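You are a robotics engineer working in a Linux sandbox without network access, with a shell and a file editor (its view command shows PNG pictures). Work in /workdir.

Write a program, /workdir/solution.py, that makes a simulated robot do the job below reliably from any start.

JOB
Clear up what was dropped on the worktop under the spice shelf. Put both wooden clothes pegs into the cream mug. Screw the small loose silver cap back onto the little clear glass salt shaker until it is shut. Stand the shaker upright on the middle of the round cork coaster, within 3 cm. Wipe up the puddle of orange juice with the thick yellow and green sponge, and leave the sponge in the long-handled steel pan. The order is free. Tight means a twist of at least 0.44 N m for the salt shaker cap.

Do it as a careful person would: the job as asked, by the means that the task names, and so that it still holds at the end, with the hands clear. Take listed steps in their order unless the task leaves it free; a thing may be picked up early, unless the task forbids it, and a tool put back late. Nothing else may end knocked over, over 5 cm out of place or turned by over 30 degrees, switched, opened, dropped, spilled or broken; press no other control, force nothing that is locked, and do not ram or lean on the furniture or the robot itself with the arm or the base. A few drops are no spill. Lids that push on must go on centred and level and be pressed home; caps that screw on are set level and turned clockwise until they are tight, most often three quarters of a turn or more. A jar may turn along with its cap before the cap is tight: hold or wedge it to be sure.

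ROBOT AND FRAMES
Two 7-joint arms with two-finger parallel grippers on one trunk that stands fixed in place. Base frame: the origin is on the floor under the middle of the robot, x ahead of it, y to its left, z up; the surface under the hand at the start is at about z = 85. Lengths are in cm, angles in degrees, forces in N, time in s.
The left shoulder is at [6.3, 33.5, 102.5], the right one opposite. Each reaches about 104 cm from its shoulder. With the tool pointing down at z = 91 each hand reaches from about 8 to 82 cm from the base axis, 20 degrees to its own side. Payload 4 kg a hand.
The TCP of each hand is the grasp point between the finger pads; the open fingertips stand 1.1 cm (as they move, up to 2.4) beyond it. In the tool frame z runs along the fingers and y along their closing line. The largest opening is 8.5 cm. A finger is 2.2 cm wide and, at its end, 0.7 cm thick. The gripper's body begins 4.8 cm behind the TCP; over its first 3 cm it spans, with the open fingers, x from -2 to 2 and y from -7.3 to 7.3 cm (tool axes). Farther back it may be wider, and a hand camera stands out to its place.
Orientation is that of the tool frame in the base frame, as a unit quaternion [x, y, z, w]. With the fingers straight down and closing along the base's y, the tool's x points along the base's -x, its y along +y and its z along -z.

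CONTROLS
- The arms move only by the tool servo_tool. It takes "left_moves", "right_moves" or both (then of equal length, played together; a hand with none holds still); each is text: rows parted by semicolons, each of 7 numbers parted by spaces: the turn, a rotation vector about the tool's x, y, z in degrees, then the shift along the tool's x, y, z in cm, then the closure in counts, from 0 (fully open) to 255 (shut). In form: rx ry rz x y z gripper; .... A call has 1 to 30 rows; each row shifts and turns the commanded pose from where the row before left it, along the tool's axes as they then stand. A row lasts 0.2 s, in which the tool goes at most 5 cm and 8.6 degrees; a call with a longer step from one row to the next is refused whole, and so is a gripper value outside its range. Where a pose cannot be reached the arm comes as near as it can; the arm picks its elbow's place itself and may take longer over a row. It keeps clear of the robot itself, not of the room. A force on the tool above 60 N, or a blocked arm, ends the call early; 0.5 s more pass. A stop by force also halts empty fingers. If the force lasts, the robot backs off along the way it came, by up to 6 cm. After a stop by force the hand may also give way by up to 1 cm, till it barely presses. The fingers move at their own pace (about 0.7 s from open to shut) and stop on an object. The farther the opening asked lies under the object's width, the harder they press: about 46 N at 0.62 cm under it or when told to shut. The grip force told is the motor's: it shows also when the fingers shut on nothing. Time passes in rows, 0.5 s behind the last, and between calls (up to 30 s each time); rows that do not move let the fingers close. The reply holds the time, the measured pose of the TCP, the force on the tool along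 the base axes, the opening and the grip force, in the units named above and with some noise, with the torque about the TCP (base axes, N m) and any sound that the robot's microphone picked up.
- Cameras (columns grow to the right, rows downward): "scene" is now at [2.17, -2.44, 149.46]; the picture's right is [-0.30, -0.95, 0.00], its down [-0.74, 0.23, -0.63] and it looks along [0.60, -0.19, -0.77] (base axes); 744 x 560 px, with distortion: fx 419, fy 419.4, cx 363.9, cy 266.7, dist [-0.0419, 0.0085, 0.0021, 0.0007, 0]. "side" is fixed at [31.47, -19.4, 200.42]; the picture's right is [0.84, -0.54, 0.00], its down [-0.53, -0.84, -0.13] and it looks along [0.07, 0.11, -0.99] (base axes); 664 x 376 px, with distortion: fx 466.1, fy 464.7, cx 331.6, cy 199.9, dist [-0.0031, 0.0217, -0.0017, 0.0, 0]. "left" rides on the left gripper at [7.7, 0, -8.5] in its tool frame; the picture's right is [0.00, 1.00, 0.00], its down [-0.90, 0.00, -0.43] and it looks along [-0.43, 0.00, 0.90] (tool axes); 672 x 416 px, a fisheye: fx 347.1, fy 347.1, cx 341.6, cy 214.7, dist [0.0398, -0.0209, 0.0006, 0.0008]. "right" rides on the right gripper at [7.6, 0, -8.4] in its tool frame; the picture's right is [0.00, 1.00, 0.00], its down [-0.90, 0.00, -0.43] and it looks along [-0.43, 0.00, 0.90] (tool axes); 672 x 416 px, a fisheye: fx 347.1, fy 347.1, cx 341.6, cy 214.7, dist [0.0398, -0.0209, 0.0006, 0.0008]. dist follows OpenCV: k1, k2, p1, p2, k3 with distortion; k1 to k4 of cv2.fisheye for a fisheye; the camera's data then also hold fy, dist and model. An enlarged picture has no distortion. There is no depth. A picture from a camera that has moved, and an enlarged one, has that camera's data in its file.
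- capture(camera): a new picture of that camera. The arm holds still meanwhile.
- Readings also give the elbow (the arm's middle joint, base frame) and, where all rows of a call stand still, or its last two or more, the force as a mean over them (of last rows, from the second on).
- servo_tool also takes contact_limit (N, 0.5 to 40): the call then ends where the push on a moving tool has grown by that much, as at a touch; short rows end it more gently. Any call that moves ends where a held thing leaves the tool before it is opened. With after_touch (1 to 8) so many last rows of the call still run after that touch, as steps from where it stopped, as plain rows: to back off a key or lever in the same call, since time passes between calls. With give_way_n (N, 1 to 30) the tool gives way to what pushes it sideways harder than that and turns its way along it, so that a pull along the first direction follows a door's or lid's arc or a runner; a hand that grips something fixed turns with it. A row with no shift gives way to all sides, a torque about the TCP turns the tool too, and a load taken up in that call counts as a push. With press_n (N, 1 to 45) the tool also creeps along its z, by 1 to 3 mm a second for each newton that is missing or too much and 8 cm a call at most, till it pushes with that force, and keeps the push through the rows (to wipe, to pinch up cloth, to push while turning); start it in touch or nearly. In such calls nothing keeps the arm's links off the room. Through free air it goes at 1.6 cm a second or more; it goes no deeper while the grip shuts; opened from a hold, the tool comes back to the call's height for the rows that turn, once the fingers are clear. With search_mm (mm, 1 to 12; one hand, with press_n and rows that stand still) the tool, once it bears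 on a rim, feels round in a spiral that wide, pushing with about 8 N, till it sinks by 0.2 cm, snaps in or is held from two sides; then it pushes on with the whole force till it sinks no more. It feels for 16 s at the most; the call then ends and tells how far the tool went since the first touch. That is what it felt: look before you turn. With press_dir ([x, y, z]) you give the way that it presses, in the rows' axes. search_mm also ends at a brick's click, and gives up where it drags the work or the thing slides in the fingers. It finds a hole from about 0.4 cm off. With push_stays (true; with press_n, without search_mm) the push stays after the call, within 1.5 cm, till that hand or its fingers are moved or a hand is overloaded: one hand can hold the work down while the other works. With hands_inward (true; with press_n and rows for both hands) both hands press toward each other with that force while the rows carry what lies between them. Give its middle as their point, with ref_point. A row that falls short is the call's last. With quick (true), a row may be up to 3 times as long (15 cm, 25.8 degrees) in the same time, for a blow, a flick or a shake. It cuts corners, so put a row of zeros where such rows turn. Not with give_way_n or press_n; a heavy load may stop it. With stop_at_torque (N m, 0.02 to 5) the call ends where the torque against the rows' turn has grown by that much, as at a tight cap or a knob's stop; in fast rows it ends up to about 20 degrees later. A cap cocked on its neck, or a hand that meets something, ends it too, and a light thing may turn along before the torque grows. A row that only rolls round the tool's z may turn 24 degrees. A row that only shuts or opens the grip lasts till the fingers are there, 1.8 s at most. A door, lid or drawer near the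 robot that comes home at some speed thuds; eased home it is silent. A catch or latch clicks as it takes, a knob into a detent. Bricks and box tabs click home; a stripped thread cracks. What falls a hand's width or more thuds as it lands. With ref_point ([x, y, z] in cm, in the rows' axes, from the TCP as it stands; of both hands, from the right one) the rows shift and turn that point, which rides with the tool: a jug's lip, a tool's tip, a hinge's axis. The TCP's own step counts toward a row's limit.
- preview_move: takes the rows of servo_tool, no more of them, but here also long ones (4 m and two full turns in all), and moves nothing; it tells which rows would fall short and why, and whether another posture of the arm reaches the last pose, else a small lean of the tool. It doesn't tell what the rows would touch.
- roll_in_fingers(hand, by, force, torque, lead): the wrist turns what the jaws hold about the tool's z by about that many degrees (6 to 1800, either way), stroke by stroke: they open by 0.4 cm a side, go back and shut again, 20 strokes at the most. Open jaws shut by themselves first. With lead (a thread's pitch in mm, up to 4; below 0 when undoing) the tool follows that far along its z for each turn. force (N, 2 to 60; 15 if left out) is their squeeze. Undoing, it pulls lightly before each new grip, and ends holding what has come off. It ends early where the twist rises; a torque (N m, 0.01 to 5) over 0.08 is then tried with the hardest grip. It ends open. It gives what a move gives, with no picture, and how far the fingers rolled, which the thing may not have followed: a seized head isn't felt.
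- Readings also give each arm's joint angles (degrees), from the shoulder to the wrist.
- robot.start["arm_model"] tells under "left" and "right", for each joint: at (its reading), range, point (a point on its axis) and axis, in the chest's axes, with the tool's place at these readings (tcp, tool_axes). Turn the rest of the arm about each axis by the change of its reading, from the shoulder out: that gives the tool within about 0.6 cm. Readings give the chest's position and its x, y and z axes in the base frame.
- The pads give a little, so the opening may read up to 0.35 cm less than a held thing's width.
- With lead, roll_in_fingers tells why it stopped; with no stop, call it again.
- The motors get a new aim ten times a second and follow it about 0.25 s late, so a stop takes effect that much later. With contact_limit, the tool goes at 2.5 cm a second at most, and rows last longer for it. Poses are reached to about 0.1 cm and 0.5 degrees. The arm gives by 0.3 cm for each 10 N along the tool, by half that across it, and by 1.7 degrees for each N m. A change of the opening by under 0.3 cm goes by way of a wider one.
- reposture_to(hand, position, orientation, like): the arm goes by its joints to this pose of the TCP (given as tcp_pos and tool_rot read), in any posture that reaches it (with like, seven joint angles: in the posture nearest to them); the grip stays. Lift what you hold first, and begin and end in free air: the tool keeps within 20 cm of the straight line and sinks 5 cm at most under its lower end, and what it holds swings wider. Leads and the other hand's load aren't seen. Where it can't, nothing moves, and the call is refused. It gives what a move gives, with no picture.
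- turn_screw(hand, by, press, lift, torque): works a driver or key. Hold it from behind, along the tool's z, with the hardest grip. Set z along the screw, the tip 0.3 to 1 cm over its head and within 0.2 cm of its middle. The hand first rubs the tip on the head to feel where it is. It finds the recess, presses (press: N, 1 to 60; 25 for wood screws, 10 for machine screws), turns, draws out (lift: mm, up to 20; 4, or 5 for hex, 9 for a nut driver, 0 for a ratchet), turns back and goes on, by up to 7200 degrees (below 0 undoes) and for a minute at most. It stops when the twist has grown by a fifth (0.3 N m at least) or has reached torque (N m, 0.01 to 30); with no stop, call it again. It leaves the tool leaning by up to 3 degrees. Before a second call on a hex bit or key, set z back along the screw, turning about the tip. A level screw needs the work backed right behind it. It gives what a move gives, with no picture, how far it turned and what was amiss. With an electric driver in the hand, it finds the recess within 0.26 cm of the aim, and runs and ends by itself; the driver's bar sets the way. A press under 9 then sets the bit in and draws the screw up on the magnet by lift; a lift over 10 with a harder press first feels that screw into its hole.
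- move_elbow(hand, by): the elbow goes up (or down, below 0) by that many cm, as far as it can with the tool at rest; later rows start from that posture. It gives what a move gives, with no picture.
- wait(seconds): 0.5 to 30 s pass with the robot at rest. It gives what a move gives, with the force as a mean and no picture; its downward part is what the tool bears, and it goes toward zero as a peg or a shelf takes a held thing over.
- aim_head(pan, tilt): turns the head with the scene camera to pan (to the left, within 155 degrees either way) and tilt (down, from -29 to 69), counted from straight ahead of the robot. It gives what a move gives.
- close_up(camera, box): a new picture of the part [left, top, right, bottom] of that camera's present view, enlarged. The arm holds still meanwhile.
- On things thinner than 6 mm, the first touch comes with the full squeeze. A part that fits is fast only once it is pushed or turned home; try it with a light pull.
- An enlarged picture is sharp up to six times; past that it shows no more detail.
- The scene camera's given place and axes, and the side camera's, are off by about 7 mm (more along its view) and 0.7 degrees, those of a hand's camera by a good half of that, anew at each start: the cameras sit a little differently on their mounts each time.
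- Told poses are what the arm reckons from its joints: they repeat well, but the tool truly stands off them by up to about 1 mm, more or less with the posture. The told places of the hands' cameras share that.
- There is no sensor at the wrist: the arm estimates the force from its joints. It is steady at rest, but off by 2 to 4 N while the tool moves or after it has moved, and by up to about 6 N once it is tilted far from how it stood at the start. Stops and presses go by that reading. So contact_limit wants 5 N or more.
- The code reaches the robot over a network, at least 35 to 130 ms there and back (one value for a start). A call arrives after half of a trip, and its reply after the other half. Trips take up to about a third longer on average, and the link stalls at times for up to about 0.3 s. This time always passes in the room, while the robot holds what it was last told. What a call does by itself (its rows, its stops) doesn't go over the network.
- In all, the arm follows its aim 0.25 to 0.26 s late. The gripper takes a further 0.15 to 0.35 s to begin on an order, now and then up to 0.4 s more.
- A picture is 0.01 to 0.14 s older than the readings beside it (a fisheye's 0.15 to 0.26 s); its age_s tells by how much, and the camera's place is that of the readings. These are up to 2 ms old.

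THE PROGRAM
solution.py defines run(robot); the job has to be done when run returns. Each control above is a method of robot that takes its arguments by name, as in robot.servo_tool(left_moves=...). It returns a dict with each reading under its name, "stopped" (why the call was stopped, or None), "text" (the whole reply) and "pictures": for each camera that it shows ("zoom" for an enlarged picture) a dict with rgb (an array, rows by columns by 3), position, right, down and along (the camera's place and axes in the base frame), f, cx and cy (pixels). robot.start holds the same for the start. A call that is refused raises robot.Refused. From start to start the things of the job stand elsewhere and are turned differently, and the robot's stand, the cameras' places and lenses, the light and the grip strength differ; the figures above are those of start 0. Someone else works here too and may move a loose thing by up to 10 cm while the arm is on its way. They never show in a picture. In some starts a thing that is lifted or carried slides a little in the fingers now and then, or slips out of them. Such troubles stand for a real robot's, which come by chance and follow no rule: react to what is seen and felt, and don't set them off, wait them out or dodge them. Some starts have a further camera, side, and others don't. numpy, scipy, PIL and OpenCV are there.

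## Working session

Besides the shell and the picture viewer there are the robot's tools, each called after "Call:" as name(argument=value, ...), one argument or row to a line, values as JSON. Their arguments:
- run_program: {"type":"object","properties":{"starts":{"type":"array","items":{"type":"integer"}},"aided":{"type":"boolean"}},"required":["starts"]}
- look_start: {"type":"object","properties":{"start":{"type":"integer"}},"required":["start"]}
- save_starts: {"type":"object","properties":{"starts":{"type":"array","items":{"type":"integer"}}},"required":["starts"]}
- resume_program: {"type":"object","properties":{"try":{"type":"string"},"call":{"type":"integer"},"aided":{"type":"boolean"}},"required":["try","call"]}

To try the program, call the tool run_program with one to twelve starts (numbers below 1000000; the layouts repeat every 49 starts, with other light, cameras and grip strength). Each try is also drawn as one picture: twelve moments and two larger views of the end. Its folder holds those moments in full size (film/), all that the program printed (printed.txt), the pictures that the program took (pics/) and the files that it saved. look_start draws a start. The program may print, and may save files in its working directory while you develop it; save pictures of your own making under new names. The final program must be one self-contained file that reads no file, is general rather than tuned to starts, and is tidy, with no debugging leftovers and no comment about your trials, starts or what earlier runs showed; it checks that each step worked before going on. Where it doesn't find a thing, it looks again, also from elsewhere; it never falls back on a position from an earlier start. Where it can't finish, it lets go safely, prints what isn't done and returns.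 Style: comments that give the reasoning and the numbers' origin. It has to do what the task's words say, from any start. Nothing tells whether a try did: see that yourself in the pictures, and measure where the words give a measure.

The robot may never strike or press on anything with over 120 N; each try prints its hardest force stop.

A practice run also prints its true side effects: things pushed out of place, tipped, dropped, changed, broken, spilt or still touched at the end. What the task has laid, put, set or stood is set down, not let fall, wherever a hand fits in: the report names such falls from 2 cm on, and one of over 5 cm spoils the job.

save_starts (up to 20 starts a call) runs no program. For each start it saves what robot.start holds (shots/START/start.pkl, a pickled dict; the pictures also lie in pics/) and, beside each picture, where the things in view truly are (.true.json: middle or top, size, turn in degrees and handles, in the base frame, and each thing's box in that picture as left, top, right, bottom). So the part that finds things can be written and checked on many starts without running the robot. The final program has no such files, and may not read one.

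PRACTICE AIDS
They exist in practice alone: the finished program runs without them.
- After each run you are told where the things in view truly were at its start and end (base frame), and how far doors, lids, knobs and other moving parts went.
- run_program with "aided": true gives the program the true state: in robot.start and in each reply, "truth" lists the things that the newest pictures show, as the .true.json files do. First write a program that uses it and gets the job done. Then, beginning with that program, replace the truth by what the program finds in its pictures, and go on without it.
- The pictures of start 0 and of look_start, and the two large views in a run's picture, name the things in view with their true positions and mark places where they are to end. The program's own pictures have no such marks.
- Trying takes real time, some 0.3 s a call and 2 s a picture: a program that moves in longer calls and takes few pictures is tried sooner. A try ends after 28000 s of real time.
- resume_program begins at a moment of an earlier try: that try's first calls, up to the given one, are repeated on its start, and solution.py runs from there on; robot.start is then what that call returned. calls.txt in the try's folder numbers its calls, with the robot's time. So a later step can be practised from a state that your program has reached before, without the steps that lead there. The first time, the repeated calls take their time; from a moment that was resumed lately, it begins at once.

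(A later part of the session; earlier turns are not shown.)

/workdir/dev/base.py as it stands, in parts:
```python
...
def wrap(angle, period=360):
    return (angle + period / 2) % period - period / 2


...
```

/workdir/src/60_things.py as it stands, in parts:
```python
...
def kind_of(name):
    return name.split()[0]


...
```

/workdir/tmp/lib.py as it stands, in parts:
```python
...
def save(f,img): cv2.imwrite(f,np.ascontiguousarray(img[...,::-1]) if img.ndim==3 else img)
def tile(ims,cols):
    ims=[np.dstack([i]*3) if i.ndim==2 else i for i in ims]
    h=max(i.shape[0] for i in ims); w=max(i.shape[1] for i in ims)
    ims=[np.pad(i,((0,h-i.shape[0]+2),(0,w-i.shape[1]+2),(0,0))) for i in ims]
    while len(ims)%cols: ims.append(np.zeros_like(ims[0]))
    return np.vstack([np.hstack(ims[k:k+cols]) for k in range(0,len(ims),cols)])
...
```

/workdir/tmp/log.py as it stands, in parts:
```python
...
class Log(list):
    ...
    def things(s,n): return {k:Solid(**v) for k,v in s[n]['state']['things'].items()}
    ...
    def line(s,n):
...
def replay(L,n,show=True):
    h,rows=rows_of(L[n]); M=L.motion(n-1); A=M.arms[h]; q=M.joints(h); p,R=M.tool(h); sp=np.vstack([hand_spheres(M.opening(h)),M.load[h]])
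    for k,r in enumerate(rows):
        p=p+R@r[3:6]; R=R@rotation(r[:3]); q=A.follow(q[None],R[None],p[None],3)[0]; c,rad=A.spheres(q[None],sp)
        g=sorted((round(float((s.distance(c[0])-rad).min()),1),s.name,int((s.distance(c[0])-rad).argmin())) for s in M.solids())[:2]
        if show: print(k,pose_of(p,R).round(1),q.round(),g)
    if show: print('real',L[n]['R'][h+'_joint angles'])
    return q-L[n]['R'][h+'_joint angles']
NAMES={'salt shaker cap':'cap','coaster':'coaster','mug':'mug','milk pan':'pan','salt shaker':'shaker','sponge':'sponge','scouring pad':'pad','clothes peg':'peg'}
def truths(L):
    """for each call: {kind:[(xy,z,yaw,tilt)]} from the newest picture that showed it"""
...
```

```bash
cd /workdir; cat dev/spy.py; cat runs/031_start10/printed.txt; cd tmp; cat > t7.py <<'E'
from log import *
L=Log(sys.argv[1]); T=truths(L); last={}
for n,t in enumerate(T):
    for k,v in t.items():
        v=sorted(v,key=lambda p:p[0][1])
        s=' | '.join('%s z%.1f y%.0f t%.0f'%(p[0].round(1),p[1],p[2],p[3]) for p in v)
        key=np.concatenate([np.r_[p[0],p[1]] for p in v])
        if k in sys.argv[2].split(',') and (k not in last or len(last[k])!=len(key) or np.abs(last[k]-key).max()>0.4):
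            print(n,k,s); last[k]=key
E
OMP_NUM_THREADS=1 python3 t7.py 031_start10 mug,peg
```

```text
import pickle as _pickle, sys as _sys, copy as _copy, time as _time
_plain_run = run


class _Spy:
    def __init__(s, robot):
        s._r, s.start, s.Refused, s._f, s._n = robot, robot.start, robot.Refused, open("log.pkl", "wb"), 0
        s._put("start", {}, robot.start)

    def _put(s, name, args, reply):
        fr, stack, job = _sys._getframe(2), [], None
        while fr:
            stack.append(fr.f_code.co_name)
            if isinstance(fr.f_locals.get("self"), Job): job = fr.f_locals["self"]
            fr = fr.f_back
        r = dict(reply)
        r["pictures"] = {k: {a: b for a, b in p.items() if a != "rgb"} for k, p in (reply.get("pictures") or {}).items()}
        st = {}
        if job is not None and hasattr(job, "hands"):
            E = job.eyes
            st = dict(things={k: dict(vars(v)) for k, v in E.things.items()}, room=(E.room.back, E.room.side), mounts=E.mounts,
                      holds={h: dict(solid=dict(vars(v.solid)), pose=v.pose, width=v.width) for h, v in job.hands.holds.items()},
                      load=job.motion.load, juice=len(E.juice), wary=E.wary)
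        _pickle.dump(dict(n=s._n, name=name, args=args, reply=r, stack=stack, state=st, cpu=_time.process_time()), s._f); s._f.flush(); s._n += 1

    def __getattr__(s, name):
        def f(**args):
            try: reply = getattr(s._r, name)(**args)
            except s.Refused as e:
                s._put(name, args, dict(refused=str(e))); raise
            s._put(name, args, reply)
            return reply
        return f


def run(robot):
    np.set_printoptions(precision=2, suppress=True, linewidth=200)
    import builtins
    spy, n = _Spy(robot), [0]
    def say(*a):
        builtins.print("[%d]" % spy._n, *a)
        n[0] += str(a[0]).startswith("Trouble")
        if n[0] >= _LIMIT: raise SystemExit
    globals()["print"] = say
    try: _plain_run(spy)
    except SystemExit: pass
_LIMIT = 7
[51] 79 s: put the peg 1 into the mug.
[72] 128 s: put the peg 2 into the mug.
[80] Trouble: the peg 2 could not be taken where it lay, and has been drawn into the open.
[126] 213 s: put the peg 1 into the mug.
[130] Trouble: the left hand finds no way to the peg 1 any more.
[174] 283 s: wipe up the juice and leave the sponge in the pan.
[210] 368 s: screw the cap onto the shaker.
[283] 547 s: stand the shaker on the coaster.
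[303] 586 s: put the peg 1 into the mug.
[311] Trouble: the peg 1 could not be taken where it lay, and has been drawn into the open.
[350] 651 s: put the peg 1 into the mug.
[370] 700 s: put the peg into the mug.
[370] Trouble: the peg has not been found.
[408] 741 s: put the peg into the mug.
[408] Trouble: the peg has not been found.
[445] 788 s: put the peg into the mug.
[445] Trouble: the peg has not been found.
[482] 836 s: put the peg into the mug.
[482] Trouble: the peg has not been found.
0 peg [ 69.8 -23.3] z85.5 y-66 t0 | [69.  12.4] z85.5 y142 t0
0 mug [54.4 11.9] z89.7 y12 t0
60 peg [54.4 12. ] z99.3 y-130 t60 | [69.  12.4] z85.5 y142 t0
64 peg [54.3 11.8] z89.8 y-132 t60 | [69.  12.4] z85.5 y142 t0
70 peg [54.4 12. ] z88.0 y-121 t32 | [69.  12.4] z85.5 y142 t0
84 peg [69.3 12. ] z85.5 y142 t0 | [54.4 12. ] z88.0 y-121 t32
315 peg [54.4 13.7] z88.0 y-70 t32 | [69.2 13.8] z85.4 y142 t90
315 mug [54.5 13.6] z89.7 y63 t0
359 peg [54.4 13.7] z88.0 y-70 t32 | [55.1 14.4] z99.3 y59 t90
363 peg [54.4 13.7] z88.0 y-71 t31 | [55.  14.3] z91.7 y60 t90
369 peg [54.4 13.7] z88.0 y-71 t32 | [54.9 13.8] z89.6 y64 t65
```

```bash
cd /workdir/tmp; export OMP_NUM_THREADS=1; python3 log.py 031_start10 70 84; python3 log.py 031_start10 124 132;  python3 log.py 031_start10 300 316; python3 - <<'E'
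from log import *
L=Log('031_start10')
for n in (52,72,80,126,130,174,303,311,350,370,408):
    print(n,{k:(v.xy.round(1).tolist(),round(v.yaw)) for k,v in L.things(n).items() if k.startswith(('peg','mug'))})
E
```

```text
70 128s capture check<_run_code<_run_module_as_main 085_scene.png
71 128s close_up zoom<seek<track 086_zoom.png
72 133s sv set_fingers<draw_out<put_peg_away r [ 41.2 -36.  113.1   0.1  -0.2   0.1] o0.00 F[ 3.  1. -1.]
73 138s sv trace<carry<approach r [66.9  9.3 93.3 22.4 39.1 60. ] o0.00 F[-1.  0. -1.]
74 138s capture check<approach<draw_out 090_scene.png
75 138s capture check<approach<draw_out 091_right.png
76 140s sv trace<carry<approach r [66.9  9.1 93.4 22.3 39.2 59.9] o0.00 F[ 0. -2. -0.]
77 143s sv trace<bear_down<draw_out r [68.3 11.4 88.4 22.7 38.9 60.3] o0.00 F[-0.  1. -1.] STOP stopped in row 14 (right hand): the force on the tool changed by as much as was asked; the
78 148s sv trace<carry<rub r [68.3 -1.2 87.4 22.7 39.2 60.1] o0.00 F[-1.  2.  6.]
79 150s sv trace<carry<draw_out r [68.4 -1.9 90.9 22.3 38.8 59.8] o0.00 F[-1. -2. -0.]
80 152s sv set_fingers<back_off<clear_hands r [68.4 -1.8 90.9 22.2 38.9 59.8] o2.41 F[-1. -1. -1.]
81 155s sv trace<back_off<clear_hands r [66.6 -4.9 95.5 22.3 38.8 59.8] o2.41 F[-0. -1. -1.]
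82 156s sv trace<travel<park l [ 43.   43.  112.   -0.1  -0.1  10.1] o8.53 F[1. 1. 0.]
83 160s sv trace<travel<park r [ 40.9 -35.9 113.2   0.3  -0.3  -0.2] o2.41 F[ 2. -1. -2.]
124 210s sv trace<travel<park l [ 43.   43.  112.1   0.3   0.   10.3] o8.53 F[0. 1. 0.]
125 213s sv trace<travel<park r [ 41.  -36.1 113.    0.2   0.2   0. ] o2.41 F[ 2. -0. -1.]
126 217s sv set_fingers<pick<put_peg_away l [ 43.   43.  112.1   0.2   0.   10.3] o3.19 F[-0. -1. -1.]
127 221s sv trace<carry<approach l [ 66.1  14.1  94.4  24.1 -17.6 -36. ] o3.19 F[1. 1. 1.]
128 221s capture check<approach<pick 151_scene.png
129 221s capture check<approach<pick 152_left.png
130 226s sv trace<back_off<clear_hands l [ 64.1  15.6  99.8  24.1 -17.6 -36. ] o3.19 F[ 0.  0. -1.]
131 229s sv trace<travel<park l [ 43.   43.  112.    0.3  -0.3   9.9] o3.19 F[ 0. -1.  2.]
300 584s sv trace<travel<park l [ 43.1  43.  112.4   0.1  -0.1  10.1] o5.57 F[ 1. -0.  0.]
301 586s sv trace<travel<park r [ 41.1 -36.  113.   -0.1  -0.3   0.3] o6.00 F[ 0.  1. -2.]
302 586s capture check<_run_code<_run_module_as_main 335_scene.png
303 588s sv set_fingers<draw_out<put_peg_away l [ 43.1  43.  112.4   0.1   0.   10. ] o0.00 F[2. 2. 0.]
304 594s sv trace<carry<approach l [67.6 10.5 93.9 21.1 21.7 44.9] o0.00 F[ 1.  1. -0.]
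305 594s capture check<approach<draw_out 338_scene.png
306 594s capture check<approach<draw_out 339_left.png
307 596s sv trace<carry<approach l [67.6 10.5 94.1 21.1 21.2 45.2] o0.00 F[ 1.  1. -0.]
308 600s sv trace<bear_down<draw_out l [69.  11.9 88.6 21.1 21.2 45.1] o0.00 F[ 1. -0.  1.] STOP stopped in row 14 (left hand): the force on the tool changed by as much as was asked; the 
309 605s sv trace<carry<rub l [65.8 24.1 87.6 21.5 20.8 45.2] o0.00 F[ 2. -4.  6.]
310 607s sv trace<carry<draw_out l [65.5 24.7 91.3 21.  21.4 45.1] o0.00 F[ 2. -2.  1.]
311 608s sv set_fingers<back_off<clear_hands l [65.5 24.7 91.3 21.1 21.9 44.9] o2.41 F[2. 0. 1.]
312 612s sv trace<back_off<clear_hands l [63.8 22.8 96.6 21.1 21.9 44.9] o2.41 F[-0.  0.  0.]
313 614s sv trace<travel<park l [ 43.   43.1 112.   -0.1  -0.5   9.8] o2.41 F[ 1. -0.  1.]
314 616s sv trace<travel<park r [ 41.  -36.  113.    0.   -0.3   0.2] o6.00 F[ 1. -0. -0.]
315 616s capture survey<_run_code<_run_module_as_main 348_scene.png
52 {'mug': ([54.5, 11.9], 18), 'peg 1': ([69.8, -23.2], -66), 'peg 2': ([68.8, 12.4], 146)}
72 {'mug': ([54.5, 11.9], 18), 'peg 2': ([68.8, 12.4], 146)}
80 {'mug': ([54.5, 11.9], 18), 'peg 2': ([68.8, 12.3], 146)}
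126 {'mug': ([54.5, 11.9], 18), 'peg 1': ([69.3, 12.0], 144)}
130 {'mug': ([54.5, 11.9], 18), 'peg 1': ([69.2, 12.0], 144)}
174 {'mug': ([54.5, 11.9], 18), 'peg 1': ([69.2, 12.0], 144), 'peg 2': ([68.5, 11.0], 138)}
303 {'mug': ([54.5, 11.9], 18), 'peg 1': ([69.2, 12.0], 144), 'peg 2': ([68.5, 11.0], 138)}
311 {'mug': ([54.5, 11.9], 18), 'peg 1': ([69.2, 12.0], 144), 'peg 2': ([68.5, 11.0], 138)}
350 {'mug': ([54.6, 13.7], 63), 'peg 1': ([68.8, 13.6], 136)}
370 {'mug': ([54.6, 13.8], 63)}
408 {'mug': ([54.6, 13.7], 63)}
```

```bash
cd /workdir; ls runs/031_start10/ runs/031_start10/film; ls runs | tail -30
```

```text
runs/031_start10/:
calls.txt
film
film.png
log.pkl
pics
printed.txt
solution.py

runs/031_start10/film:
00_0s.png
01_48s.png
02_113s.png
03_159s.png
04_231s.png
05_345s.png
06_477s.png
07_559s.png
08_594s.png
09_685s.png
10_741s.png
11_836s.png
019_start0
020_start0
021_start0
022_start0
023_start0
024_start0
025_start0
026_start0
027_start0
028_start0
029_start0
029_start3
030_start0
030_start1
030_start2
030_start4
030_start5
030_start6
031_start10
031_start11
031_start12
031_start15
031_start16
031_start25
031_start26
031_start27
031_start29
031_start7
031_start8
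031_start9
```

```bash
cd /workdir/tmp; export OMP_NUM_THREADS=1; python3 - <<'E'
from log import *
L=Log('031_start10')
print(L[300]['state']['room'], {k:(v.xy.round(1).tolist(),round(v.yaw)) for k,v in L.things(300).items()})
replay(L,309); replay(L,312)
print(L[309]['reply']['text'])
E
cat ../src/20_arm.py; cat diag.py d1.py
```

```text
(85.0, -59.75) {'carton': ([77.0, -22.9], 0), 'bottle': ([77.6, 10.0], 0), 'pad': ([37.1, 14.3], -2), 'coaster': ([47.3, -50.9], 0), 'mug': ([54.5, 11.9], 18), 'pan': ([67.3, -48.0], 42), 'peg 1': ([69.2, 12.0], 144), 'peg 2': ([68.5, 11.0], 138), 'sponge': ([67.3, -48.0], 168), 'shaker': ([47.3, -50.9], 0)}
0 [68.8 12.4 88.6 21.1 21.2 45.1] [ 34.  50.   6.  66.  29.  59. -89.] [(0.1, 'peg 1', 1), (0.7, 'peg 2', 1)]
1 [68.6 13.  88.6 21.1 21.2 45.1] [ 34.  50.   6.  67.  29.  59. -89.] [(0.1, 'peg 1', 1), (0.6, 'handle', 33)]
2 [68.5 13.6 88.6 21.1 21.2 45. ] [ 33.  49.   6.  68.  29.  58. -89.] [(0.3, 'peg 1', 1), (0.5, 'handle', 32)]
3 [68.3 14.1 88.6 21.1 21.2 45. ] [ 33.  49.   6.  69.  29.  57. -89.] [(0.5, 'handle', 33), (0.6, 'peg 1', 1)]
4 [68.2 14.7 88.6 21.1 21.2 45. ] [ 33.  48.   6.  70.  29.  56. -89.] [(0.5, 'handle', 33), (0.9, 'peg 1', 1)]
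5 [68.  15.3 88.6 21.1 21.2 45. ] [ 32.  48.   6.  72.  29.  56. -89.] [(0.5, 'handle', 34), (1.1, 'worktop', 1)]
6 [67.9 15.9 88.6 21.1 21.2 45. ] [ 32.  47.   6.  73.  30.  55. -89.] [(0.5, 'handle', 34), (1.1, 'worktop', 1)]
7 [67.7 16.4 88.6 21.1 21.2 45. ] [ 32.  47.   6.  74.  30.  54. -89.] [(0.4, 'handle', 34), (1.1, 'worktop', 1)]
8 [67.6 17.  88.6 21.1 21.2 45. ] [ 31.  46.   7.  75.  30.  53. -89.] [(0.5, 'handle', 34), (1.1, 'worktop', 1)]
9 [67.4 17.6 88.6 21.1 21.2 45. ] [ 31.  46.   7.  76.  30.  53. -89.] [(0.7, 'handle', 34), (1.1, 'worktop', 1)]
10 [67.3 18.1 88.6 21.2 21.2 45. ] [ 31.  45.   7.  77.  30.  52. -89.] [(0.9, 'handle', 34), (1.1, 'worktop', 1)]
11 [67.1 18.7 88.6 21.2 21.2 45. ] [ 30.  45.   7.  78.  31.  51. -89.] [(1.1, 'worktop', 1), (1.2, 'handle', 34)]
12 [67.  19.3 88.6 21.2 21.2 45. ] [ 30.  44.   7.  79.  31.  51. -89.] [(1.1, 'worktop', 1), (1.4, 'handle', 43)]
13 [66.8 19.8 88.6 21.2 21.2 45. ] [ 30.  44.   7.  80.  31.  50. -89.] [(1.1, 'worktop', 1), (1.5, 'handle', 43)]
14 [66.7 20.4 88.6 21.2 21.2 45. ] [ 29.  43.   7.  81.  31.  49. -89.] [(1.1, 'worktop', 1), (1.6, 'handle', 43)]
15 [66.5 21.  88.6 21.2 21.2 45. ] [ 29.  43.   7.  82.  31.  49. -89.] [(1.1, 'worktop', 1), (1.8, 'handle', 43)]
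16 [66.4 21.6 88.6 21.2 21.2 45. ] [ 28.  43.   7.  83.  31.  48. -88.] [(1.1, 'worktop', 1), (2.0, 'handle', 43)]
17 [66.2 22.1 88.6 21.2 21.2 45. ] [ 28.  42.   7.  83.  32.  47. -88.] [(1.1, 'worktop', 1), (2.1, 'mug', 42)]
18 [66.1 22.7 88.6 21.2 21.2 45. ] [ 28.  42.   8.  84.  32.  47. -88.] [(1.1, 'worktop', 1), (2.3, 'mug', 42)]
19 [65.9 23.3 88.6 21.2 21.2 45. ] [ 27.  41.   8.  85.  32.  46. -88.] [(1.1, 'worktop', 1), (2.5, 'mug', 42)]
20 [65.8 23.8 88.6 21.2 21.2 45. ] [ 27.  41.   8.  86.  32.  45. -88.] [(1.1, 'worktop', 1), (2.7, 'mug', 42)]
21 [65.6 24.4 88.6 21.2 21.2 45. ] [ 26.  41.   8.  87.  32.  45. -88.] [(1.1, 'worktop', 0), (3.0, 'mug', 42)]
22 [65.6 24.4 88.6 21.2 21.2 45. ] [ 26.  41.   8.  87.  32.  45. -88.] [(1.1, 'worktop', 0), (3.0, 'mug', 42)]
real [27.0, 41.6, 8.8, 87.1, 31.8, 43.1, -88.1]
0 [65.4 24.5 91.8 21.1 21.9 44.9] [ 27.  38.   8.  85.  31.  49. -85.] [(4.2, 'worktop', 1), (5.2, 'mug', 42)]
1 [65.2 24.4 92.2 21.1 21.9 44.9] [ 27.  38.   8.  85.  31.  49. -85.] [(4.7, 'worktop', 1), (5.5, 'mug', 42)]
2 [65.1 24.2 92.6 21.1 21.9 44.9] [ 27.  37.   8.  85.  31.  50. -84.] [(5.1, 'worktop', 1), (5.8, 'mug', 42)]
3 [65.  24.1 93.1 21.1 21.9 44.9] [ 27.  37.   8.  85.  30.  51. -84.] [(5.6, 'worktop', 1), (5.9, 'handle', 29)]
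4 [64.8 23.9 93.5 21.1 21.9 44.9] [ 28.  36.   8.  84.  30.  51. -84.] [(6.0, 'handle', 29), (6.0, 'worktop', 1)]
5 [64.7 23.8 94.  21.1 21.9 44.9] [ 28.  36.   8.  84.  30.  52. -84.] [(6.1, 'handle', 29), (6.4, 'worktop', 1)]
6 [64.5 23.6 94.4 21.1 21.9 44.9] [ 28.  36.   8.  84.  30.  53. -84.] [(6.2, 'handle', 21), (6.4, 'shelf', 59)]
7 [64.4 23.5 94.9 21.1 21.9 44.9] [ 28.  35.   8.  84.  30.  53. -84.] [(6.1, 'handle', 21), (6.1, 'shelf', 59)]
8 [64.2 23.3 95.3 21.1 21.9 44.9] [ 28.  35.   8.  84.  30.  54. -84.] [(5.8, 'shelf', 59), (6.1, 'handle', 21)]
9 [64.1 23.2 95.7 21.1 21.9 44.9] [ 28.  35.   8.  83.  30.  54. -84.] [(5.5, 'shelf', 59), (6.2, 'handle', 21)]
10 [63.9 23.  96.2 21.1 21.9 44.9] [ 29.  34.   7.  83.  30.  55. -83.] [(5.2, 'shelf', 59), (6.2, 'handle', 21)]
11 [63.8 22.9 96.6 21.1 21.9 44.9] [ 29.  34.   7.  83.  30.  56. -83.] [(5.0, 'shelf', 59), (6.3, 'handle', 21)]
12 [63.8 22.9 96.6 21.1 21.9 44.9] [ 29.  34.   7.  83.  30.  56. -83.] [(5.0, 'shelf', 59), (6.3, 'handle', 21)]
real [29.1, 33.9, 7.7, 82.9, 29.5, 55.6, -83.3]
t: 605.1
left_tcp_pos: [65.8, 24.14, 87.61]
left_tool_rot: [0.892, 0.371, 0.24, -0.095]
left_contact_force: [2.0, -3.8, 6.2]
left_wrist_torque: [0.02, 0.09, 0.09]
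left_opening: 0.0
left_gripper_force: 27.1
left_joint angles: [27.0, 41.6, 8.8, 87.1, 31.8, 43.1, -88.1]
left_elbow: [31.21, 20.79, 133.9]
right_tcp_pos: [41.04, -36.04, 113.04]
right_tool_rot: [1.0, 0.002, 0.0, 0.003]
right_contact_force: [1.0, 0.1, -1.3]
right_wrist_torque: [0.04, 0.31, -0.12]
right_opening: 6.0
right_gripper_force: 0.1
right_joint angles: [7.0, 4.9, 13.2, 86.0, -0.8, 89.3, 6.5]
right_elbow: [9.8, -33.1, 144.4]
left joints allow a turn about the tool's z of: [290.0, -160.0]
chest position: [-0.0, -0.01, 102.49]
chest axes: [[1.0, 0.0, 0.0001], [0.0, 1.0, 0.0001], [-0.0001, -0.0001, 1.0]]
head pan, tilt: [-15.3, 54.6]


# ---------------------------------------------------------------------------
# The robot's shape and kinematics
# ---------------------------------------------------------------------------

FULL_OPENING = 8.53  # as read with the gripper at 0 counts; it is linear down to 255


def counts_for(opening):
    return int(np.clip(round(255 * (1 - opening / FULL_OPENING)), 0, 255))


def tip_reach(opening):
    """How far the fingertips stand beyond the TCP.  The fingers swing on
    5.75 cm links, which gives the stated 1.1 cm when open and 2.4 near shut."""
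    return np.sqrt(5.75 ** 2 - (3.7 - (FULL_OPENING - opening) / 2) ** 2) - 3.3


def hand_spheres(opening):
    """Spheres (x, y, z, radius; tool frame) that fill the hand: the task's
    measures of fingers, body and camera, and the wrist as pictures show it."""
    tip, pad = tip_reach(opening), opening / 2
    knuckle = pad + 2.55
    side = [(0.7, pad + 0.4, tip - back, 0.42) for back in (0.4, 1.2, 2.1, 3.0)]
    side += [(0.5, pad + 0.9, tip - 2.9, 0.65), (1.2, pad + 0.8, tip - 4.45, 0.85),
             (0.8, knuckle, tip - 5.1, 0.8), (1.2, (pad + 2.1) / 2, (tip - 12.2) / 2, 0.95)]
    spheres = [(sx * x, sy * y, z, r) for x, y, z, r in side for sx in (-1, 1) for sy in (-1, 1)]
    for sy in (-1, 1):
        spheres += [(0, sy * (knuckle + 5.4) / 2, -5.6, 1.3), (0, sy * (4.4 + pad / 3), -7.8, 1.6),
                    (0, sy * 2.0, -8.4, 2.5), (5.4, sy * 2.4, -15.5, 2.7)]
    spheres += [(7.7, 0, -8.5, 2.1), (5.0, 0, -10.5, 1.8), (-3.7, 0, -12.0, 1.5),
                (0, 0, -11.5, 3.9), (0, 0, -15.0, 4.4), (0, 0, -19.0, 4.5),
                (0, 0, -23.0, 4.5), (0, 0, -27.0, 5.0)]
    return np.array(spheres, float)


class Arm:
    """Kinematics from robot.start["arm_model"], for many postures at once."""

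    # Spheres along shoulder - elbow - wrist: (link, share of its length, radius).
    LINKS = ([(0, s, 5.6) for s in (0.15, 0.3, 0.45, 0.6, 0.75, 0.88)] + [(1, 0.0, 7.0)]
             + [(1, s, 5.3) for s in (0.2, 0.4, 0.6, 0.8)] + [(1, 1.0, 5.8)])
    # The arm picks its elbow's place itself, up to 2.5 cm from where follow() puts it.
    ELBOW_DOUBT = np.array([2.5 * (1 - share if link else share) for link, share, _ in LINKS], np.float32)

    def __init__(self, model, chest_position, chest_axes):
        chest = np.array(chest_axes, float)
        self.at = np.array(model["at"], float)
        self.range = np.array(model["range"], float)
        self.points = np.array(model["point"]) @ chest + chest_position
        self.tcp = np.array(model["tcp"]) @ chest + chest_position
        self.tool = (np.array(model["tool_axes"]) @ chest).T
        axes = np.array(model["axis"]) @ chest
        self.axes = axes / np.linalg.norm(axes, axis=1, keepdims=True)
        self.cross = np.array([np.cross(np.eye(3), axis) for axis in self.axes])
        self.shoulder = self.points[1]

    def forward(self, joints):
        """For (n, 7) angles: joint points, joint axes, tool axes and TCP."""
        angles = np.radians(joints - self.at)[..., None, None]
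        turns = np.eye(3) + np.sin(angles) * self.cross + (1 - np.cos(angles)) * (self.cross @ self.cross)
        total = np.broadcast_to(np.eye(3), (len(joints), 3, 3))
        points, axes = [np.broadcast_to(self.points[0], (len(joints), 3))], []
        for i, link in enumerate(np.diff(np.vstack([self.points, self.tcp]), axis=0)):
            axes.append(total @ self.axes[i])
            total = total @ turns[:, i]
            points.append(points[-1] + total @ link)
        return np.stack(points[:7], 1), np.stack(axes, 1), total @ self.tool, points[7]

    def follow(self, joints, tool, tcp, rounds=2):
        """Moves the joints to the given tool poses by the least change, which is
        how servo_tool places the elbow while no joint is at its limit."""
        for _ in range(rounds):
            points, axes, now, at = self.forward(joints)
            # Metres and radians weigh the same.
            jacobian = np.concatenate([np.cross(axes, at[:, None] - points) / 100, axes], 2)
            error = np.concatenate([(tcp - at) / 100, np.cross(now, tool, axis=1).sum(2) / 2], 1)
            normal = jacobian.transpose(0, 2, 1) @ jacobian + 1e-4 * np.eye(6)
            joints = joints + np.degrees(jacobian @ np.linalg.solve(normal, error[..., None]))[..., 0]
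        return joints

    def spheres(self, joints, hand):
        """Centres (n, m, 3) and radii (m) of the hand's spheres and the links'."""
        points, _, tool, tcp = self.forward(joints)
        bones = points[:, [1, 3, 5]]
        links = [bones[:, i] + share * (bones[:, i + 1] - bones[:, i]) for i, share, _ in self.LINKS]
        centres = np.concatenate([tcp[:, None] + hand[:, :3] @ tool.transpose(0, 2, 1), np.stack(links, 1)], 1)
        return centres, np.r_[hand[:, 3], [radius for _, _, radius in self.LINKS]]

    def slack(self, joints):
        """Degrees to the nearest joint limit.  An elbow that is nearly straight
        counts as one, for the arm then has no reach left."""
        room = np.minimum(joints - self.range[:, 0], self.range[:, 1] - joints)
        return np.minimum(room.min(-1), joints[..., 3] - 12)

    def elbow_up(self, pose):
        """The posture for a pose with the elbow straight above the arm's line
        and the wrist furthest from its limits."""
        tool, tcp = axes_of(pose)[None], pose[None, :3]
        wrist = tcp[0] - 31 * tool[0, :, 2] - self.shoulder  # joint 6 lies 31 cm behind the TCP
        seeds = np.array([[bearing(wrist) * self.axes[0, 2], 15, 0, 85, 0, 70, roll] for roll in (-120, 0, 120)], float)
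        for _ in range(25):
            seeds = self.follow(seeds, tool, tcp, 1)
            seeds[:, 0] -= 0.5 * seeds[:, 2]  # trade the upper arm's twist for the first joint
            seeds[:, 2] *= 0.5
        seeds = wrap(self.follow(seeds, tool, tcp, 4))
        return seeds[np.argmax(self.slack(seeds) - 100 * np.linalg.norm(self.forward(seeds)[3] - tcp, axis=1))]


# ---------------------------------------------------------------------------
# Obstacles
# ---------------------------------------------------------------------------

@dataclass
class Solid:
    """An upright prism over a rounded rectangle; with a wall, only its rim."""
    name: str
    xy: np.ndarray
    top: float
    half: tuple = (0.0, 0.0)
    radius: float = 0.0
    yaw: float = 0.0
    wall: float = 0.0
    bottom: float = 0.0

    def beside(self, points):
        """Signed distance from the outline, as seen from above."""
        offset = points[..., :2] - np.asarray(self.xy, points.dtype)
        c, s = heading(self.yaw).astype(points.dtype)
        u = np.abs(offset[..., 0] * c + offset[..., 1] * s) - float(self.half[0])
        v = np.abs(offset[..., 1] * c - offset[..., 0] * s) - float(self.half[1])
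        return np.hypot(np.maximum(u, 0), np.maximum(v, 0)) + np.minimum(np.maximum(u, v), 0) - self.radius

    def distance(self, points):
        flat = self.beside(points)
        if self.wall:
            flat = np.maximum(flat, -flat - self.wall)
        rise = np.maximum(points[..., 2] - float(self.top), float(self.bottom) - points[..., 2])
        return np.hypot(np.maximum(flat, 0), np.maximum(rise, 0)) + np.minimum(np.maximum(flat, rise), 0)

    def at(self, xy, bottom):
        return replace(self, xy=np.asarray(xy, float), bottom=bottom, top=self.top - self.bottom + bottom)

    def filling(self):
        """Spheres (x, y, z, radius) that fill the solid."""
        extent = np.r_[np.add(self.half, self.radius), (self.top - self.bottom) / 2]
        size = extent.min()
        ticks = [np.linspace(-span, span, int(np.ceil(1.4 * span / size)) + 1) for span in extent - size]
        centres = np.array(list(itertools.product(*ticks))) @ rotation([0, 0, -self.yaw])
        centres += np.r_[self.xy, (self.top + self.bottom) / 2]
        centres = centres[self.beside(centres) < 0.2 - size]
        return np.c_[centres, np.full(len(centres), size)]


def block(name, x, y, z):
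    return Solid(name, np.array([np.mean(x), np.mean(y)]), z[1], (np.ptp(x) / 2, np.ptp(y) / 2), bottom=z[0])
from mock import *
def why(M,hand,centres,radii,leg):
    g=M.gaps(hand,centres,radii,leg).min(1); k=g.argmin(); return g[k],([s.name for s in M.solids()]+['arm'])[k]
def explain(M,hand,legs,which=None):
    """each option's legs played from the ideal posture at the first pose"""
    A=M.arms[hand]; turns=M.unwound(hand,legs[0].poses)-legs[0].poses
    for i in which if which is not None else range(len(turns)):
        P=[l.poses[i]+turns[i] for l in legs]; out='%3d yaw %4.0f lean %s z %.1f:'%(i,P[1][5],P[1][3:5].round(),P[1][2]); q=A.elbow_up(P[0])
        for k,(l,p) in enumerate(zip(legs,P)):
            q=A.follow(q[None],axes_of(p)[None],p[None,:3],6)[0]; c,r=A.spheres(q[None],M.shape(l)); g,n=why(M,hand,c,r,l); m=max(l.margin,1.0 if k==0 else 0)
            e=np.linalg.norm(A.forward(q[None])[3][0]-p[:3])
            if g<m or A.slack(q)<4 or e>0.3: out+=' leg%d %s %.1f slack %.0f err %.1f q %s'%(k,n,g,A.slack(q),e,q.round()); break
        else: out+=' OK'
        print(out)
def spy(M):
    calls=[]; P=M.plan
    def plan(hand,legs,costs=0.0,after=None):
        r=P(hand,legs,costs,after); calls.append((hand,legs,r)); return r
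    M.plan=plan; return calls
from diag import *
i=int(sys.argv[1]); job,r=setup(i); E=job.eyes; M=job.motion; E.survey()
for k,t in E.things.items(): print(k,t.xy.round(1),round(t.yaw))
print(E.room)
name=sys.argv[2]
poses,hovers,costs=options(GRIP_POSES[kind_of(name)](E.things[name]))
touching=(name,'worktop','pad','coaster')
for hand in sys.argv[3:]:
    op=GRIPS[kind_of(name)].approach[1]
    legs=[Leg(hovers,op),Leg(poses,op,touching=touching)]
    explain(M,hand,legs)
```

View /workdir/runs/031_start10/film/08_594s.png

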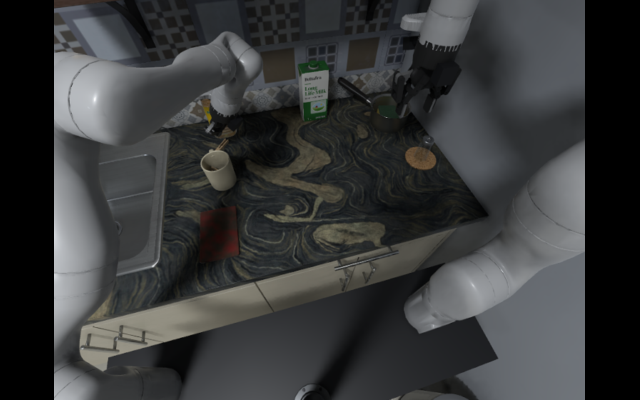

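```bash
cd /workdir/tmp; export OMP_NUM_THREADS=1; for r in 9:44:54 12:68:82 25:72:86; do IFS=: read a b c <<< $r; echo == $a; cat ../runs/031_start$a/printed.txt | cut -c1-150; python3 log.py 031_start$a $b $c | cut -c1-260; python3 t7.py 031_start$a peg,mug; done
```

```text
== 9
[44] 64 s: put the peg 1 into the mug.
[51] Trouble: the peg 1 is not in the right hand.
[95] 155 s: put the peg 2 into the mug.
[118] 215 s: wipe up the juice and leave the sponge in the pan.
[118] Trouble: no hand has a way to take the sponge.
[118] 215 s: screw the cap onto the shaker.
[194] 374 s: stand the shaker on the coaster.
[206] Trouble: the coaster is not where it was.
[252] 458 s: put the peg 1 into the mug.
[272] 522 s: wipe up the juice and leave the sponge in the pan.
[305] 602 s: stand the shaker on the coaster.
[361] All done.
44 85s sv set_fingers<pick<put_peg_away r [ 40.9 -36.  113.2   0.3  -0.3  -0. ] o3.19 F[-3.  2. -1.]
45 89s sv trace<carry<approach r [ 32.7  -3.1  95.1  -0.1   0.1 102. ] o3.19 F[-0.  0. -2.]
46 89s capture check<approach<pick 056_scene.png
47 89s capture check<approach<pick 057_right.png
48 92s sv trace<carry<approach r [ 32.6  -3.2  95.2  -0.1   0.1 101.9] o3.19 F[-1.  1. -2.]
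49 96s sv trace<feel_to<pick r [ 32.7  -3.2  87.6  -0.1   0.1 101.9] o3.19 F[-1.  0. -0.]
50 97s sv set_fingers<pick<put_peg_away r [ 32.7  -3.2  87.6  -0.1   0.1 101.9] o0.00 F[-1.  0.  0.]
51 98s sv set_fingers<back_off<clear_hands r [ 32.7  -3.2  87.6  -0.1   0.1 101.9] o2.40 F[-1.  0.  0.]
52 101s sv trace<back_off<clear_hands r [ 32.7  -3.2  93.6  -0.1   0.1 101.9] o2.40 F[ 0.  0. -3.]
53 102s sv trace<travel<park l [ 43.   43.1 112.    0.4  -0.3   9.6] o8.52 F[ 1. -2. -2.]
0 peg [34.3 -8.8] z85.5 y-118 t0 | [31.8 -0.5] z85.5 y-80 t0
0 mug [54.4 24.3] z89.7 y7 t0
55 peg [34.3 -8.8] z85.5 y-118 t0 | [27.1 -7. ] z85.5 y-55 t0
106 peg [34.3 -8.8] z85.5 y-118 t0 | [54.6 24.3] z99.3 y30 t61
110 peg [34.3 -8.8] z85.5 y-118 t0 | [54.7 24.3] z91.7 y30 t61
116 peg [34.3 -8.8] z85.5 y-118 t0 | [55.  24.9] z88.9 y40 t53
261 peg [54.4 24.4] z99.5 y-60 t60 | [55.  24.9] z88.9 y40 t53
265 peg [54.7 24.2] z87.9 y46 t30 | [54.4 24.2] z91.8 y-60 t61
271 peg [53.2 23.5] z88.8 y-60 t54 | [54.7 24.2] z87.9 y45 t30
== 12
[50] 76 s: put the peg 1 into the mug.
[71] 127 s: put the peg 2 into the mug.
[79] Trouble: the peg 2 is not in the right hand.
[125] 223 s: put the peg 1 into the mug.
[148] 272 s: wipe up the juice and leave the sponge in the pan.
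[183] 343 s: screw the cap onto the shaker.
[260] 508 s: stand the shaker on the coaster.
[318] All done.
68 127s sv trace<travel<park r [ 41.1 -36.  113.   -0.3   0.3   0.2] o8.50 F[ 0. -0.  1.]
69 127s capture check<_run_code<_run_module_as_main 085_scene.png
70 127s close_up zoom<seek<track 086_zoom.png
71 147s sv set_fingers<pick<put_peg_away r [ 41.1 -36.  113.1  -0.3   0.3   0.2] o3.18 F[ 0. -0.  2.]
72 152s sv trace<carry<approach r [ 30.4 -33.8  93.4 -29.9  33.6 131.5] o3.18 F[ 0. -3.  4.]
73 152s capture check<approach<pick 090_scene.png
74 152s capture check<approach<pick 091_right.png
75 152s close_up zoom<seek<track 092_zoom.png
76 155s sv trace<carry<approach r [ 30.4 -33.7  93.4 -30.1  33.2 131.9] o3.18 F[ 0. -4.  4.]
77 158s sv trace<feel_to<pick r [ 27.6 -30.5  87.6 -30.4  33.5 132.6] o3.18 F[-2. -4.  3.]
78 160s sv set_fingers<pick<put_peg_away r [ 27.6 -30.5  87.6 -30.4  33.5 132.6] o0.00 F[-2. -4.  3.]
79 161s sv set_fingers<back_off<clear_hands r [ 27.6 -30.5  87.6 -30.4  33.5 132.6] o2.42 F[-2. -4.  3.]
80 164s sv trace<back_off<clear_hands r [ 30.  -33.2  92.2 -30.4  33.5 132.6] o2.42 F[-1. -2.  3.]
81 165s sv trace<travel<park l [ 43.   43.  112.   -0.2   0.2  10.3] o2.52 F[ 0.  2. -2.]
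0 peg [ 25.5 -27.7] z85.5 y131 t0 | [58.7 14.5] z85.5 y62 t0
0 mug [48.6  3. ] z89.7 y-132 t0
59 peg [ 25.5 -27.7] z85.5 y131 t0 | [48.4  2.7] z99.0 y0 t45
63 peg [ 25.5 -27.7] z85.5 y131 t0 | [48.6  2.8] z89.3 y0 t45
69 peg [ 25.5 -27.7] z85.5 y131 t0 | [48.5  2.7] z88.0 y0 t32
83 peg [ 29.1 -35.2] z85.5 y106 t0 | [48.5  2.7] z88.0 y0 t32
136 peg [48.5  2.7] z88.0 y0 t32 | [48.4  2.7] z98.9 y17 t45
140 peg [48.3  2.6] z89.4 y17 t45 | [48.5  2.7] z88.0 y2 t31
== 25
[53] 71 s: put the peg 1 into the mug.
[75] 130 s: put the peg 2 into the mug.
[83] Trouble: the peg 2 is not in the right hand.
[133] 209 s: put the peg 1 into the mug.
[151] The mug is 10 cm from where it was.
[164] The mug is 11 cm from where it was.
[165] 282 s: wipe up the juice and leave the sponge in the pan.
[202] 356 s: screw the cap onto the shaker.
[271] 498 s: stand the shaker on the coaster.
[327] 566 s: put the peg 1 into the mug.
[383] All done.
72 130s sv trace<travel<park r [ 41.  -36.1 113.   -0.   -0.1  -0.1] o8.53 F[-1.  0. -2.]
73 130s capture check<_run_code<_run_module_as_main 087_scene.png
74 130s close_up zoom<seek<track 088_zoom.png
75 147s sv set_fingers<pick<put_peg_away r [ 41.  -36.1 113.   -0.   -0.1  -0.1] o3.23 F[-1. -0. -2.]
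76 150s sv trace<carry<approach r [ 45.3 -28.9  95.1  15.1  -0.8  -3.8] o3.23 F[-2. -0. -3.]
77 150s capture check<approach<pick 092_scene.png
78 150s capture check<approach<pick 093_right.png
79 150s close_up zoom<seek<track 094_zoom.png
80 152s sv trace<carry<approach r [ 45.2 -29.1  95.1  15.1  -0.8  -3.8] o3.23 F[-2. -0. -4.]
81 156s sv trace<feel_to<pick r [ 46.7 -29.2  87.8  14.7  -1.   -4.3] o3.23 F[-0.  0. -1.]
82 157s sv set_fingers<pick<put_peg_away r [ 46.7 -29.2  87.8  14.7  -1.   -4.3] o0.00 F[-1.  1. -1.]
83 159s sv set_fingers<back_off<clear_hands r [ 46.7 -29.2  87.8  14.7  -1.   -4.3] o2.41 F[-1.  1. -1.]
84 162s sv trace<back_off<clear_hands r [ 45.4 -29.   93.6  14.7  -1.   -4.3] o2.41 F[-2.  0. -4.]
85 163s sv trace<travel<park l [ 43.   43.  112.    0.1   0.   10.1] o2.48 F[ 1.  2. -0.]
0 peg [ 49.7 -29.2] z85.5 y178 t0 | [59.8  0.2] z85.5 y62 t0
0 mug [78.5 23.6] z89.7 y-26 t0
63 peg [ 49.7 -29.2] z85.5 y178 t0 | [79.6 23.5] z99.8 y16 t75
67 peg [ 49.7 -29.2] z85.5 y178 t0 | [79.7 23.6] z90.8 y17 t75
73 peg [ 49.7 -29.2] z85.5 y178 t0 | [80.3 23.4] z89.3 y9 t72
87 peg [ 59.  -32.3] z85.5 y145 t0 | [80.3 23.4] z89.3 y9 t72
145 peg [80.3 23.4] z89.3 y9 t72 | [79.5 23.4] z99.6 y19 t75
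149 peg [80.3 23.4] z89.3 y10 t72 | [79.3 23.5] z90.8 y19 t75
153 peg [68.7 20.1] z99.4 y17 t60 | [80.3 23.4] z89.3 y10 t72
157 peg [68.6 19.9] z89.8 y16 t60 | [80.3 23.4] z89.3 y10 t72
163 peg [71.6 18.9] z85.5 y22 t180 | [80.3 23.4] z89.3 y10 t72
337 peg [79.3 22.9] z99.9 y171 t105 | [80.3 23.4] z89.3 y10 t72
341 peg [79.3 23.1] z91.0 y171 t105 | [80.6 23.2] z89.3 y28 t72
347 peg [80.6 23.2] z89.3 y28 t72 | [79.2 23.7] z89.3 y176 t105
```

```bash
cd /workdir/tmp; export OMP_NUM_THREADS=1; python3 log.py 031_start25 143 166 | cut -c1-200; python3 - <<'E'
from log import *
L=Log('031_start25')
ims=[]
for n in (149,150,152,153,154,157,158):
    if 'file' in L[n]:
        im=cv2.imread(L[n]['file'])[...,::-1]; im=cv2.resize(im,(560,380)); ims.append(np.clip(im*1.5,0,255).astype(np.uint8)); print(n,L[n]['file'][-14:])
save('o.png',tile(ims,3))
for n in (149,151,152,155,159,165): print(n,{k:(v.xy.round(1).tolist(),round(v.yaw)) for k,v in L.things(n).items()})
E
```

```text
143 253s sv trace<carry<approach l [  78.7   23.6  107.8   28.9    7.8 -165.2] o1.33 F[-1.  2. -2.]
144 254s sv trace<carry<approach l [  78.4   23.5  104.1   29.3    7.6 -165.1] o1.33 F[-0.  3. -2.]
145 254s capture check<approach<drop 166_scene.png
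146 254s capture check<approach<drop 167_left.png
147 255s sv trace<carry<approach l [  78.4   23.6  104.    28.8    7.9 -164.8] o1.33 F[-1.  2. -2.]
148 260s sv trace<feel_to<drop l [  78.3   23.6   95.3   29.3    7.6 -165.1] o1.33 F[-2.  3.  1.]
149 260s capture has_left<drop<put_peg_away 170_left.png
150 260s capture has_left<drop<put_peg_away 171_scene.png
151 262s sv trace<carry<drop l [  78.5   23.6  104.    28.9    7.9 -164.8] o1.33 F[-1.  2. -2.]
152 265s sv trace<carry<approach l [  68.8   20.4  103.9   14.5    3.8 -165. ] o1.33 F[0. 2. 0.]
153 265s capture check<approach<drop 174_scene.png
154 265s capture check<approach<drop 175_left.png
155 266s sv trace<carry<approach l [  68.9   20.2  103.9   14.5    3.8 -165. ] o1.33 F[-0.  3.  1.]
156 271s sv trace<feel_to<drop l [  68.7   20.2   94.4   14.7    4.4 -165. ] o1.33 F[-1.  2. -1.]
157 271s capture has_left<drop<put_peg_away 178_left.png
158 271s capture has_left<drop<put_peg_away 179_scene.png
159 273s sv set_fingers<let_go<drop l [  68.7   20.2   94.4   14.7    4.4 -165. ] o2.48 F[-1.  2. -1.]
160 274s sv trace<carry<drop l [  68.8   20.3  100.9   14.6    3.8 -165. ] o2.48 F[-1.  2. -1.]
161 281s sv trace<travel<park l [ 43.   43.  112.1   0.1   0.1   9.8] o2.48 F[-0.  1.  0.]
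162 282s sv trace<travel<park r [ 41.  -36.  113.    0.3   0.    0.2] o2.41 F[ 0. -1. -3.]
163 282s capture check<_run_code<_run_module_as_main 184_scene.png
164 282s close_up zoom<seek<track 185_zoom.png
165 301s sv set_fingers<pick<wipe_up r [ 41.  -36.  113.    0.3   0.    0.2] o8.19 F[ 0. -0. -2.]
149 s/170_left.png
150 /171_scene.png
153 /174_scene.png
154 s/175_left.png
157 s/178_left.png
158 /179_scene.png
149 {'carton': ([84.1, -19.3], 0), 'bottle': ([92.8, 10.0], 0), 'pad': ([44.0, 17.9], -2), 'coaster': ([47.7, -37.7], 0), 'sponge': ([43.9, -3.7], 156), 'mug': ([78.7, 23.6], 339), 'pan': ([73.0, -37.5], 291), 'cap': ([45.9, 5.0], 0), 'shaker': ([62.0, -14.6], 0)}
151 {'carton': ([84.1, -19.3], 0), 'bottle': ([92.8, 10.0], 0), 'pad': ([44.0, 17.9], -2), 'coaster': ([47.7, -37.7], 0), 'sponge': ([43.9, -3.7], 156), 'mug': ([68.8, 20.3], 339), 'pan': ([73.0, -37.5], 291), 'cap': ([45.9, 5.0], 0), 'shaker': ([62.0, -14.6], 0)}
152 {'carton': ([84.1, -19.3], 0), 'bottle': ([92.8, 10.0], 0), 'pad': ([44.0, 17.9], -2), 'coaster': ([47.7, -37.7], 0), 'sponge': ([43.9, -3.7], 156), 'mug': ([68.8, 20.3], 339), 'pan': ([73.0, -37.5], 291), 'cap': ([45.9, 5.0], 0), 'shaker': ([62.0, -14.6], 0)}
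155 {'carton': ([84.1, -19.3], 0), 'bottle': ([92.8, 10.0], 0), 'pad': ([44.0, 17.9], -2), 'coaster': ([47.7, -37.7], 0), 'sponge': ([43.9, -3.7], 156), 'mug': ([68.8, 20.2], 339), 'pan': ([73.0, -37.5], 291), 'cap': ([45.9, 5.0], 0), 'shaker': ([62.0, -14.6], 0)}
159 {'carton': ([84.1, -19.3], 0), 'bottle': ([92.8, 10.0], 0), 'pad': ([44.0, 17.9], -2), 'coaster': ([47.7, -37.7], 0), 'sponge': ([43.9, -3.7], 156), 'mug': ([68.8, 20.2], 339), 'pan': ([73.0, -37.5], 291), 'cap': ([45.9, 5.0], 0), 'shaker': ([62.0, -14.6], 0)}
165 {'carton': ([84.1, -19.3], 0), 'bottle': ([92.8, 10.0], 0), 'pad': ([44.0, 17.9], -2), 'coaster': ([47.7, -37.7], 0), 'sponge': ([43.9, -3.7], 156), 'mug': ([79.2, 23.6], 339), 'pan': ([73.0, -37.5], 291), 'cap': ([45.9, 5.0], 0), 'shaker': ([62.0, -14.6], 0)}
```

View /workdir/tmp/o.png

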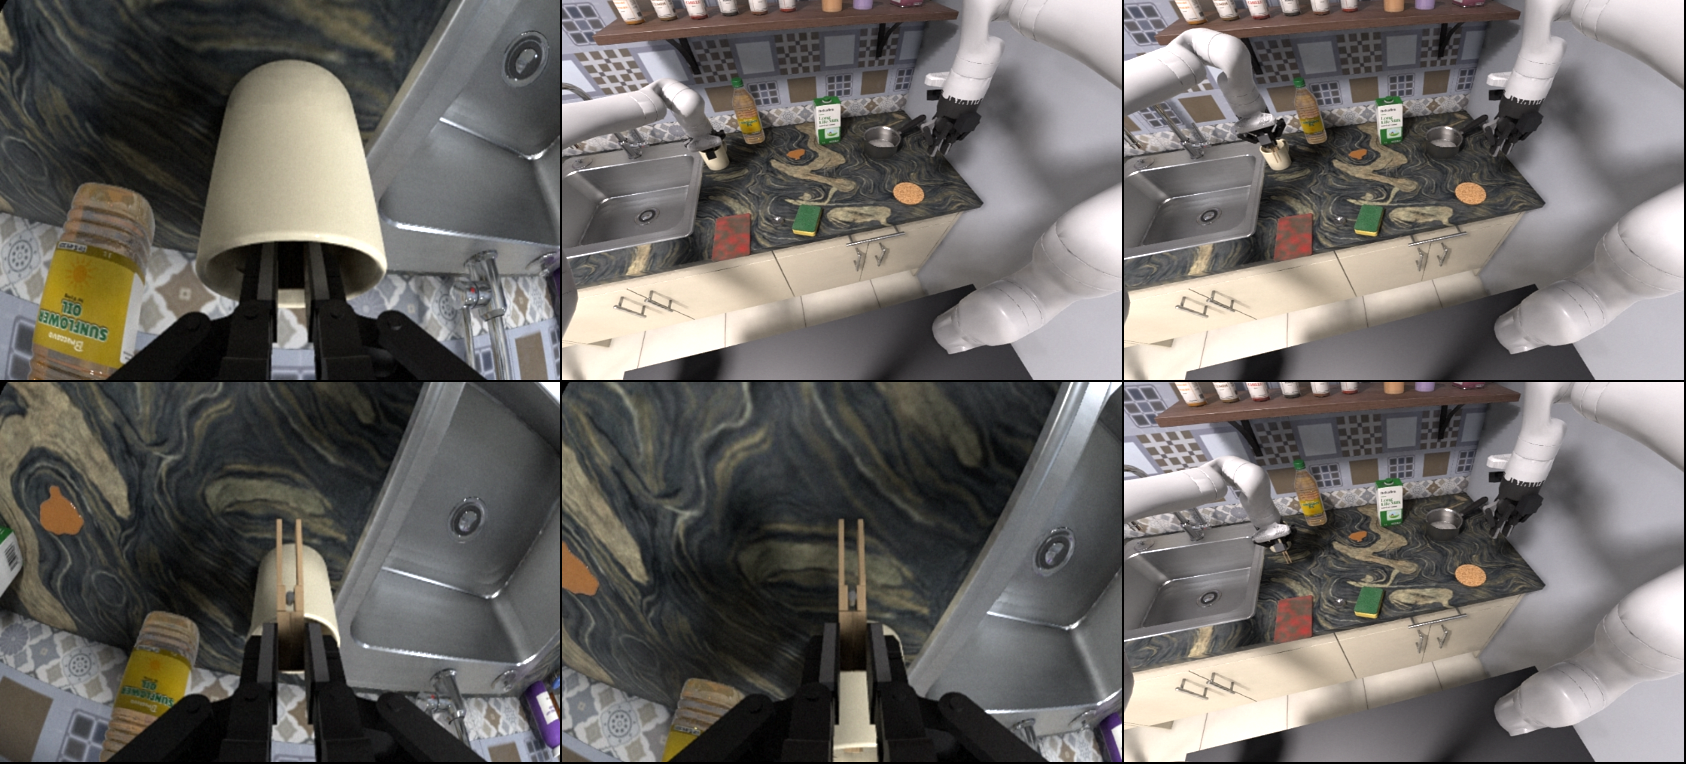

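```bash
cd /workdir/tmp; export OMP_NUM_THREADS=1; cat > t8.py <<'E'
from log import *
for run in sys.argv[1:]:
    L=Log(run); T=truths(L); last={}; seen={}
    for n,t in enumerate(T):
        e=L[n]
        held=[kind_of(h['solid']['name']) for h in (e['state'] or {}).get('holds',{}).values()]
        for k,v in t.items():
            if k in last:
                for p in v:
                    d=[np.linalg.norm(p[0]-q[0]) for q in last[k]]; q=last[k][int(np.argmin(d))]
                    if min(d)>1.0 and abs(p[1]-q[1])<0.3 and k not in held and len(v)==len(last[k]):
                        print(run,k,'between',seen.get(k),'and',n,q[0].round(1),'->',p[0].round(1),'%.1f cm turn %.0f'%(min(d),wrap(p[2]-q[2])), '|',L.line(n)[:60])
            last[k]=v
        if 'file' in e or n==0:
            for x in e['reply'].get('truth',[]):
                if x['name'] in NAMES: seen[NAMES[x['name']]]=n
E
python3 t8.py $(ls ../runs | grep -E '^0(2[5-9]|3)')
```

```text
Traceback (most recent call last):
  File "/workdir/tmp/t8.py", line 3, in <module>
    L=Log(run); T=truths(L); last={}; seen={}
  File "/workdir/tmp/log.py", line 5, in __init__
    f=open(s.dir+'/log.pkl','rb')
FileNotFoundError: [Errno 2] No such file or directory: '/workdir/runs/025_start0/log.pkl'
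```

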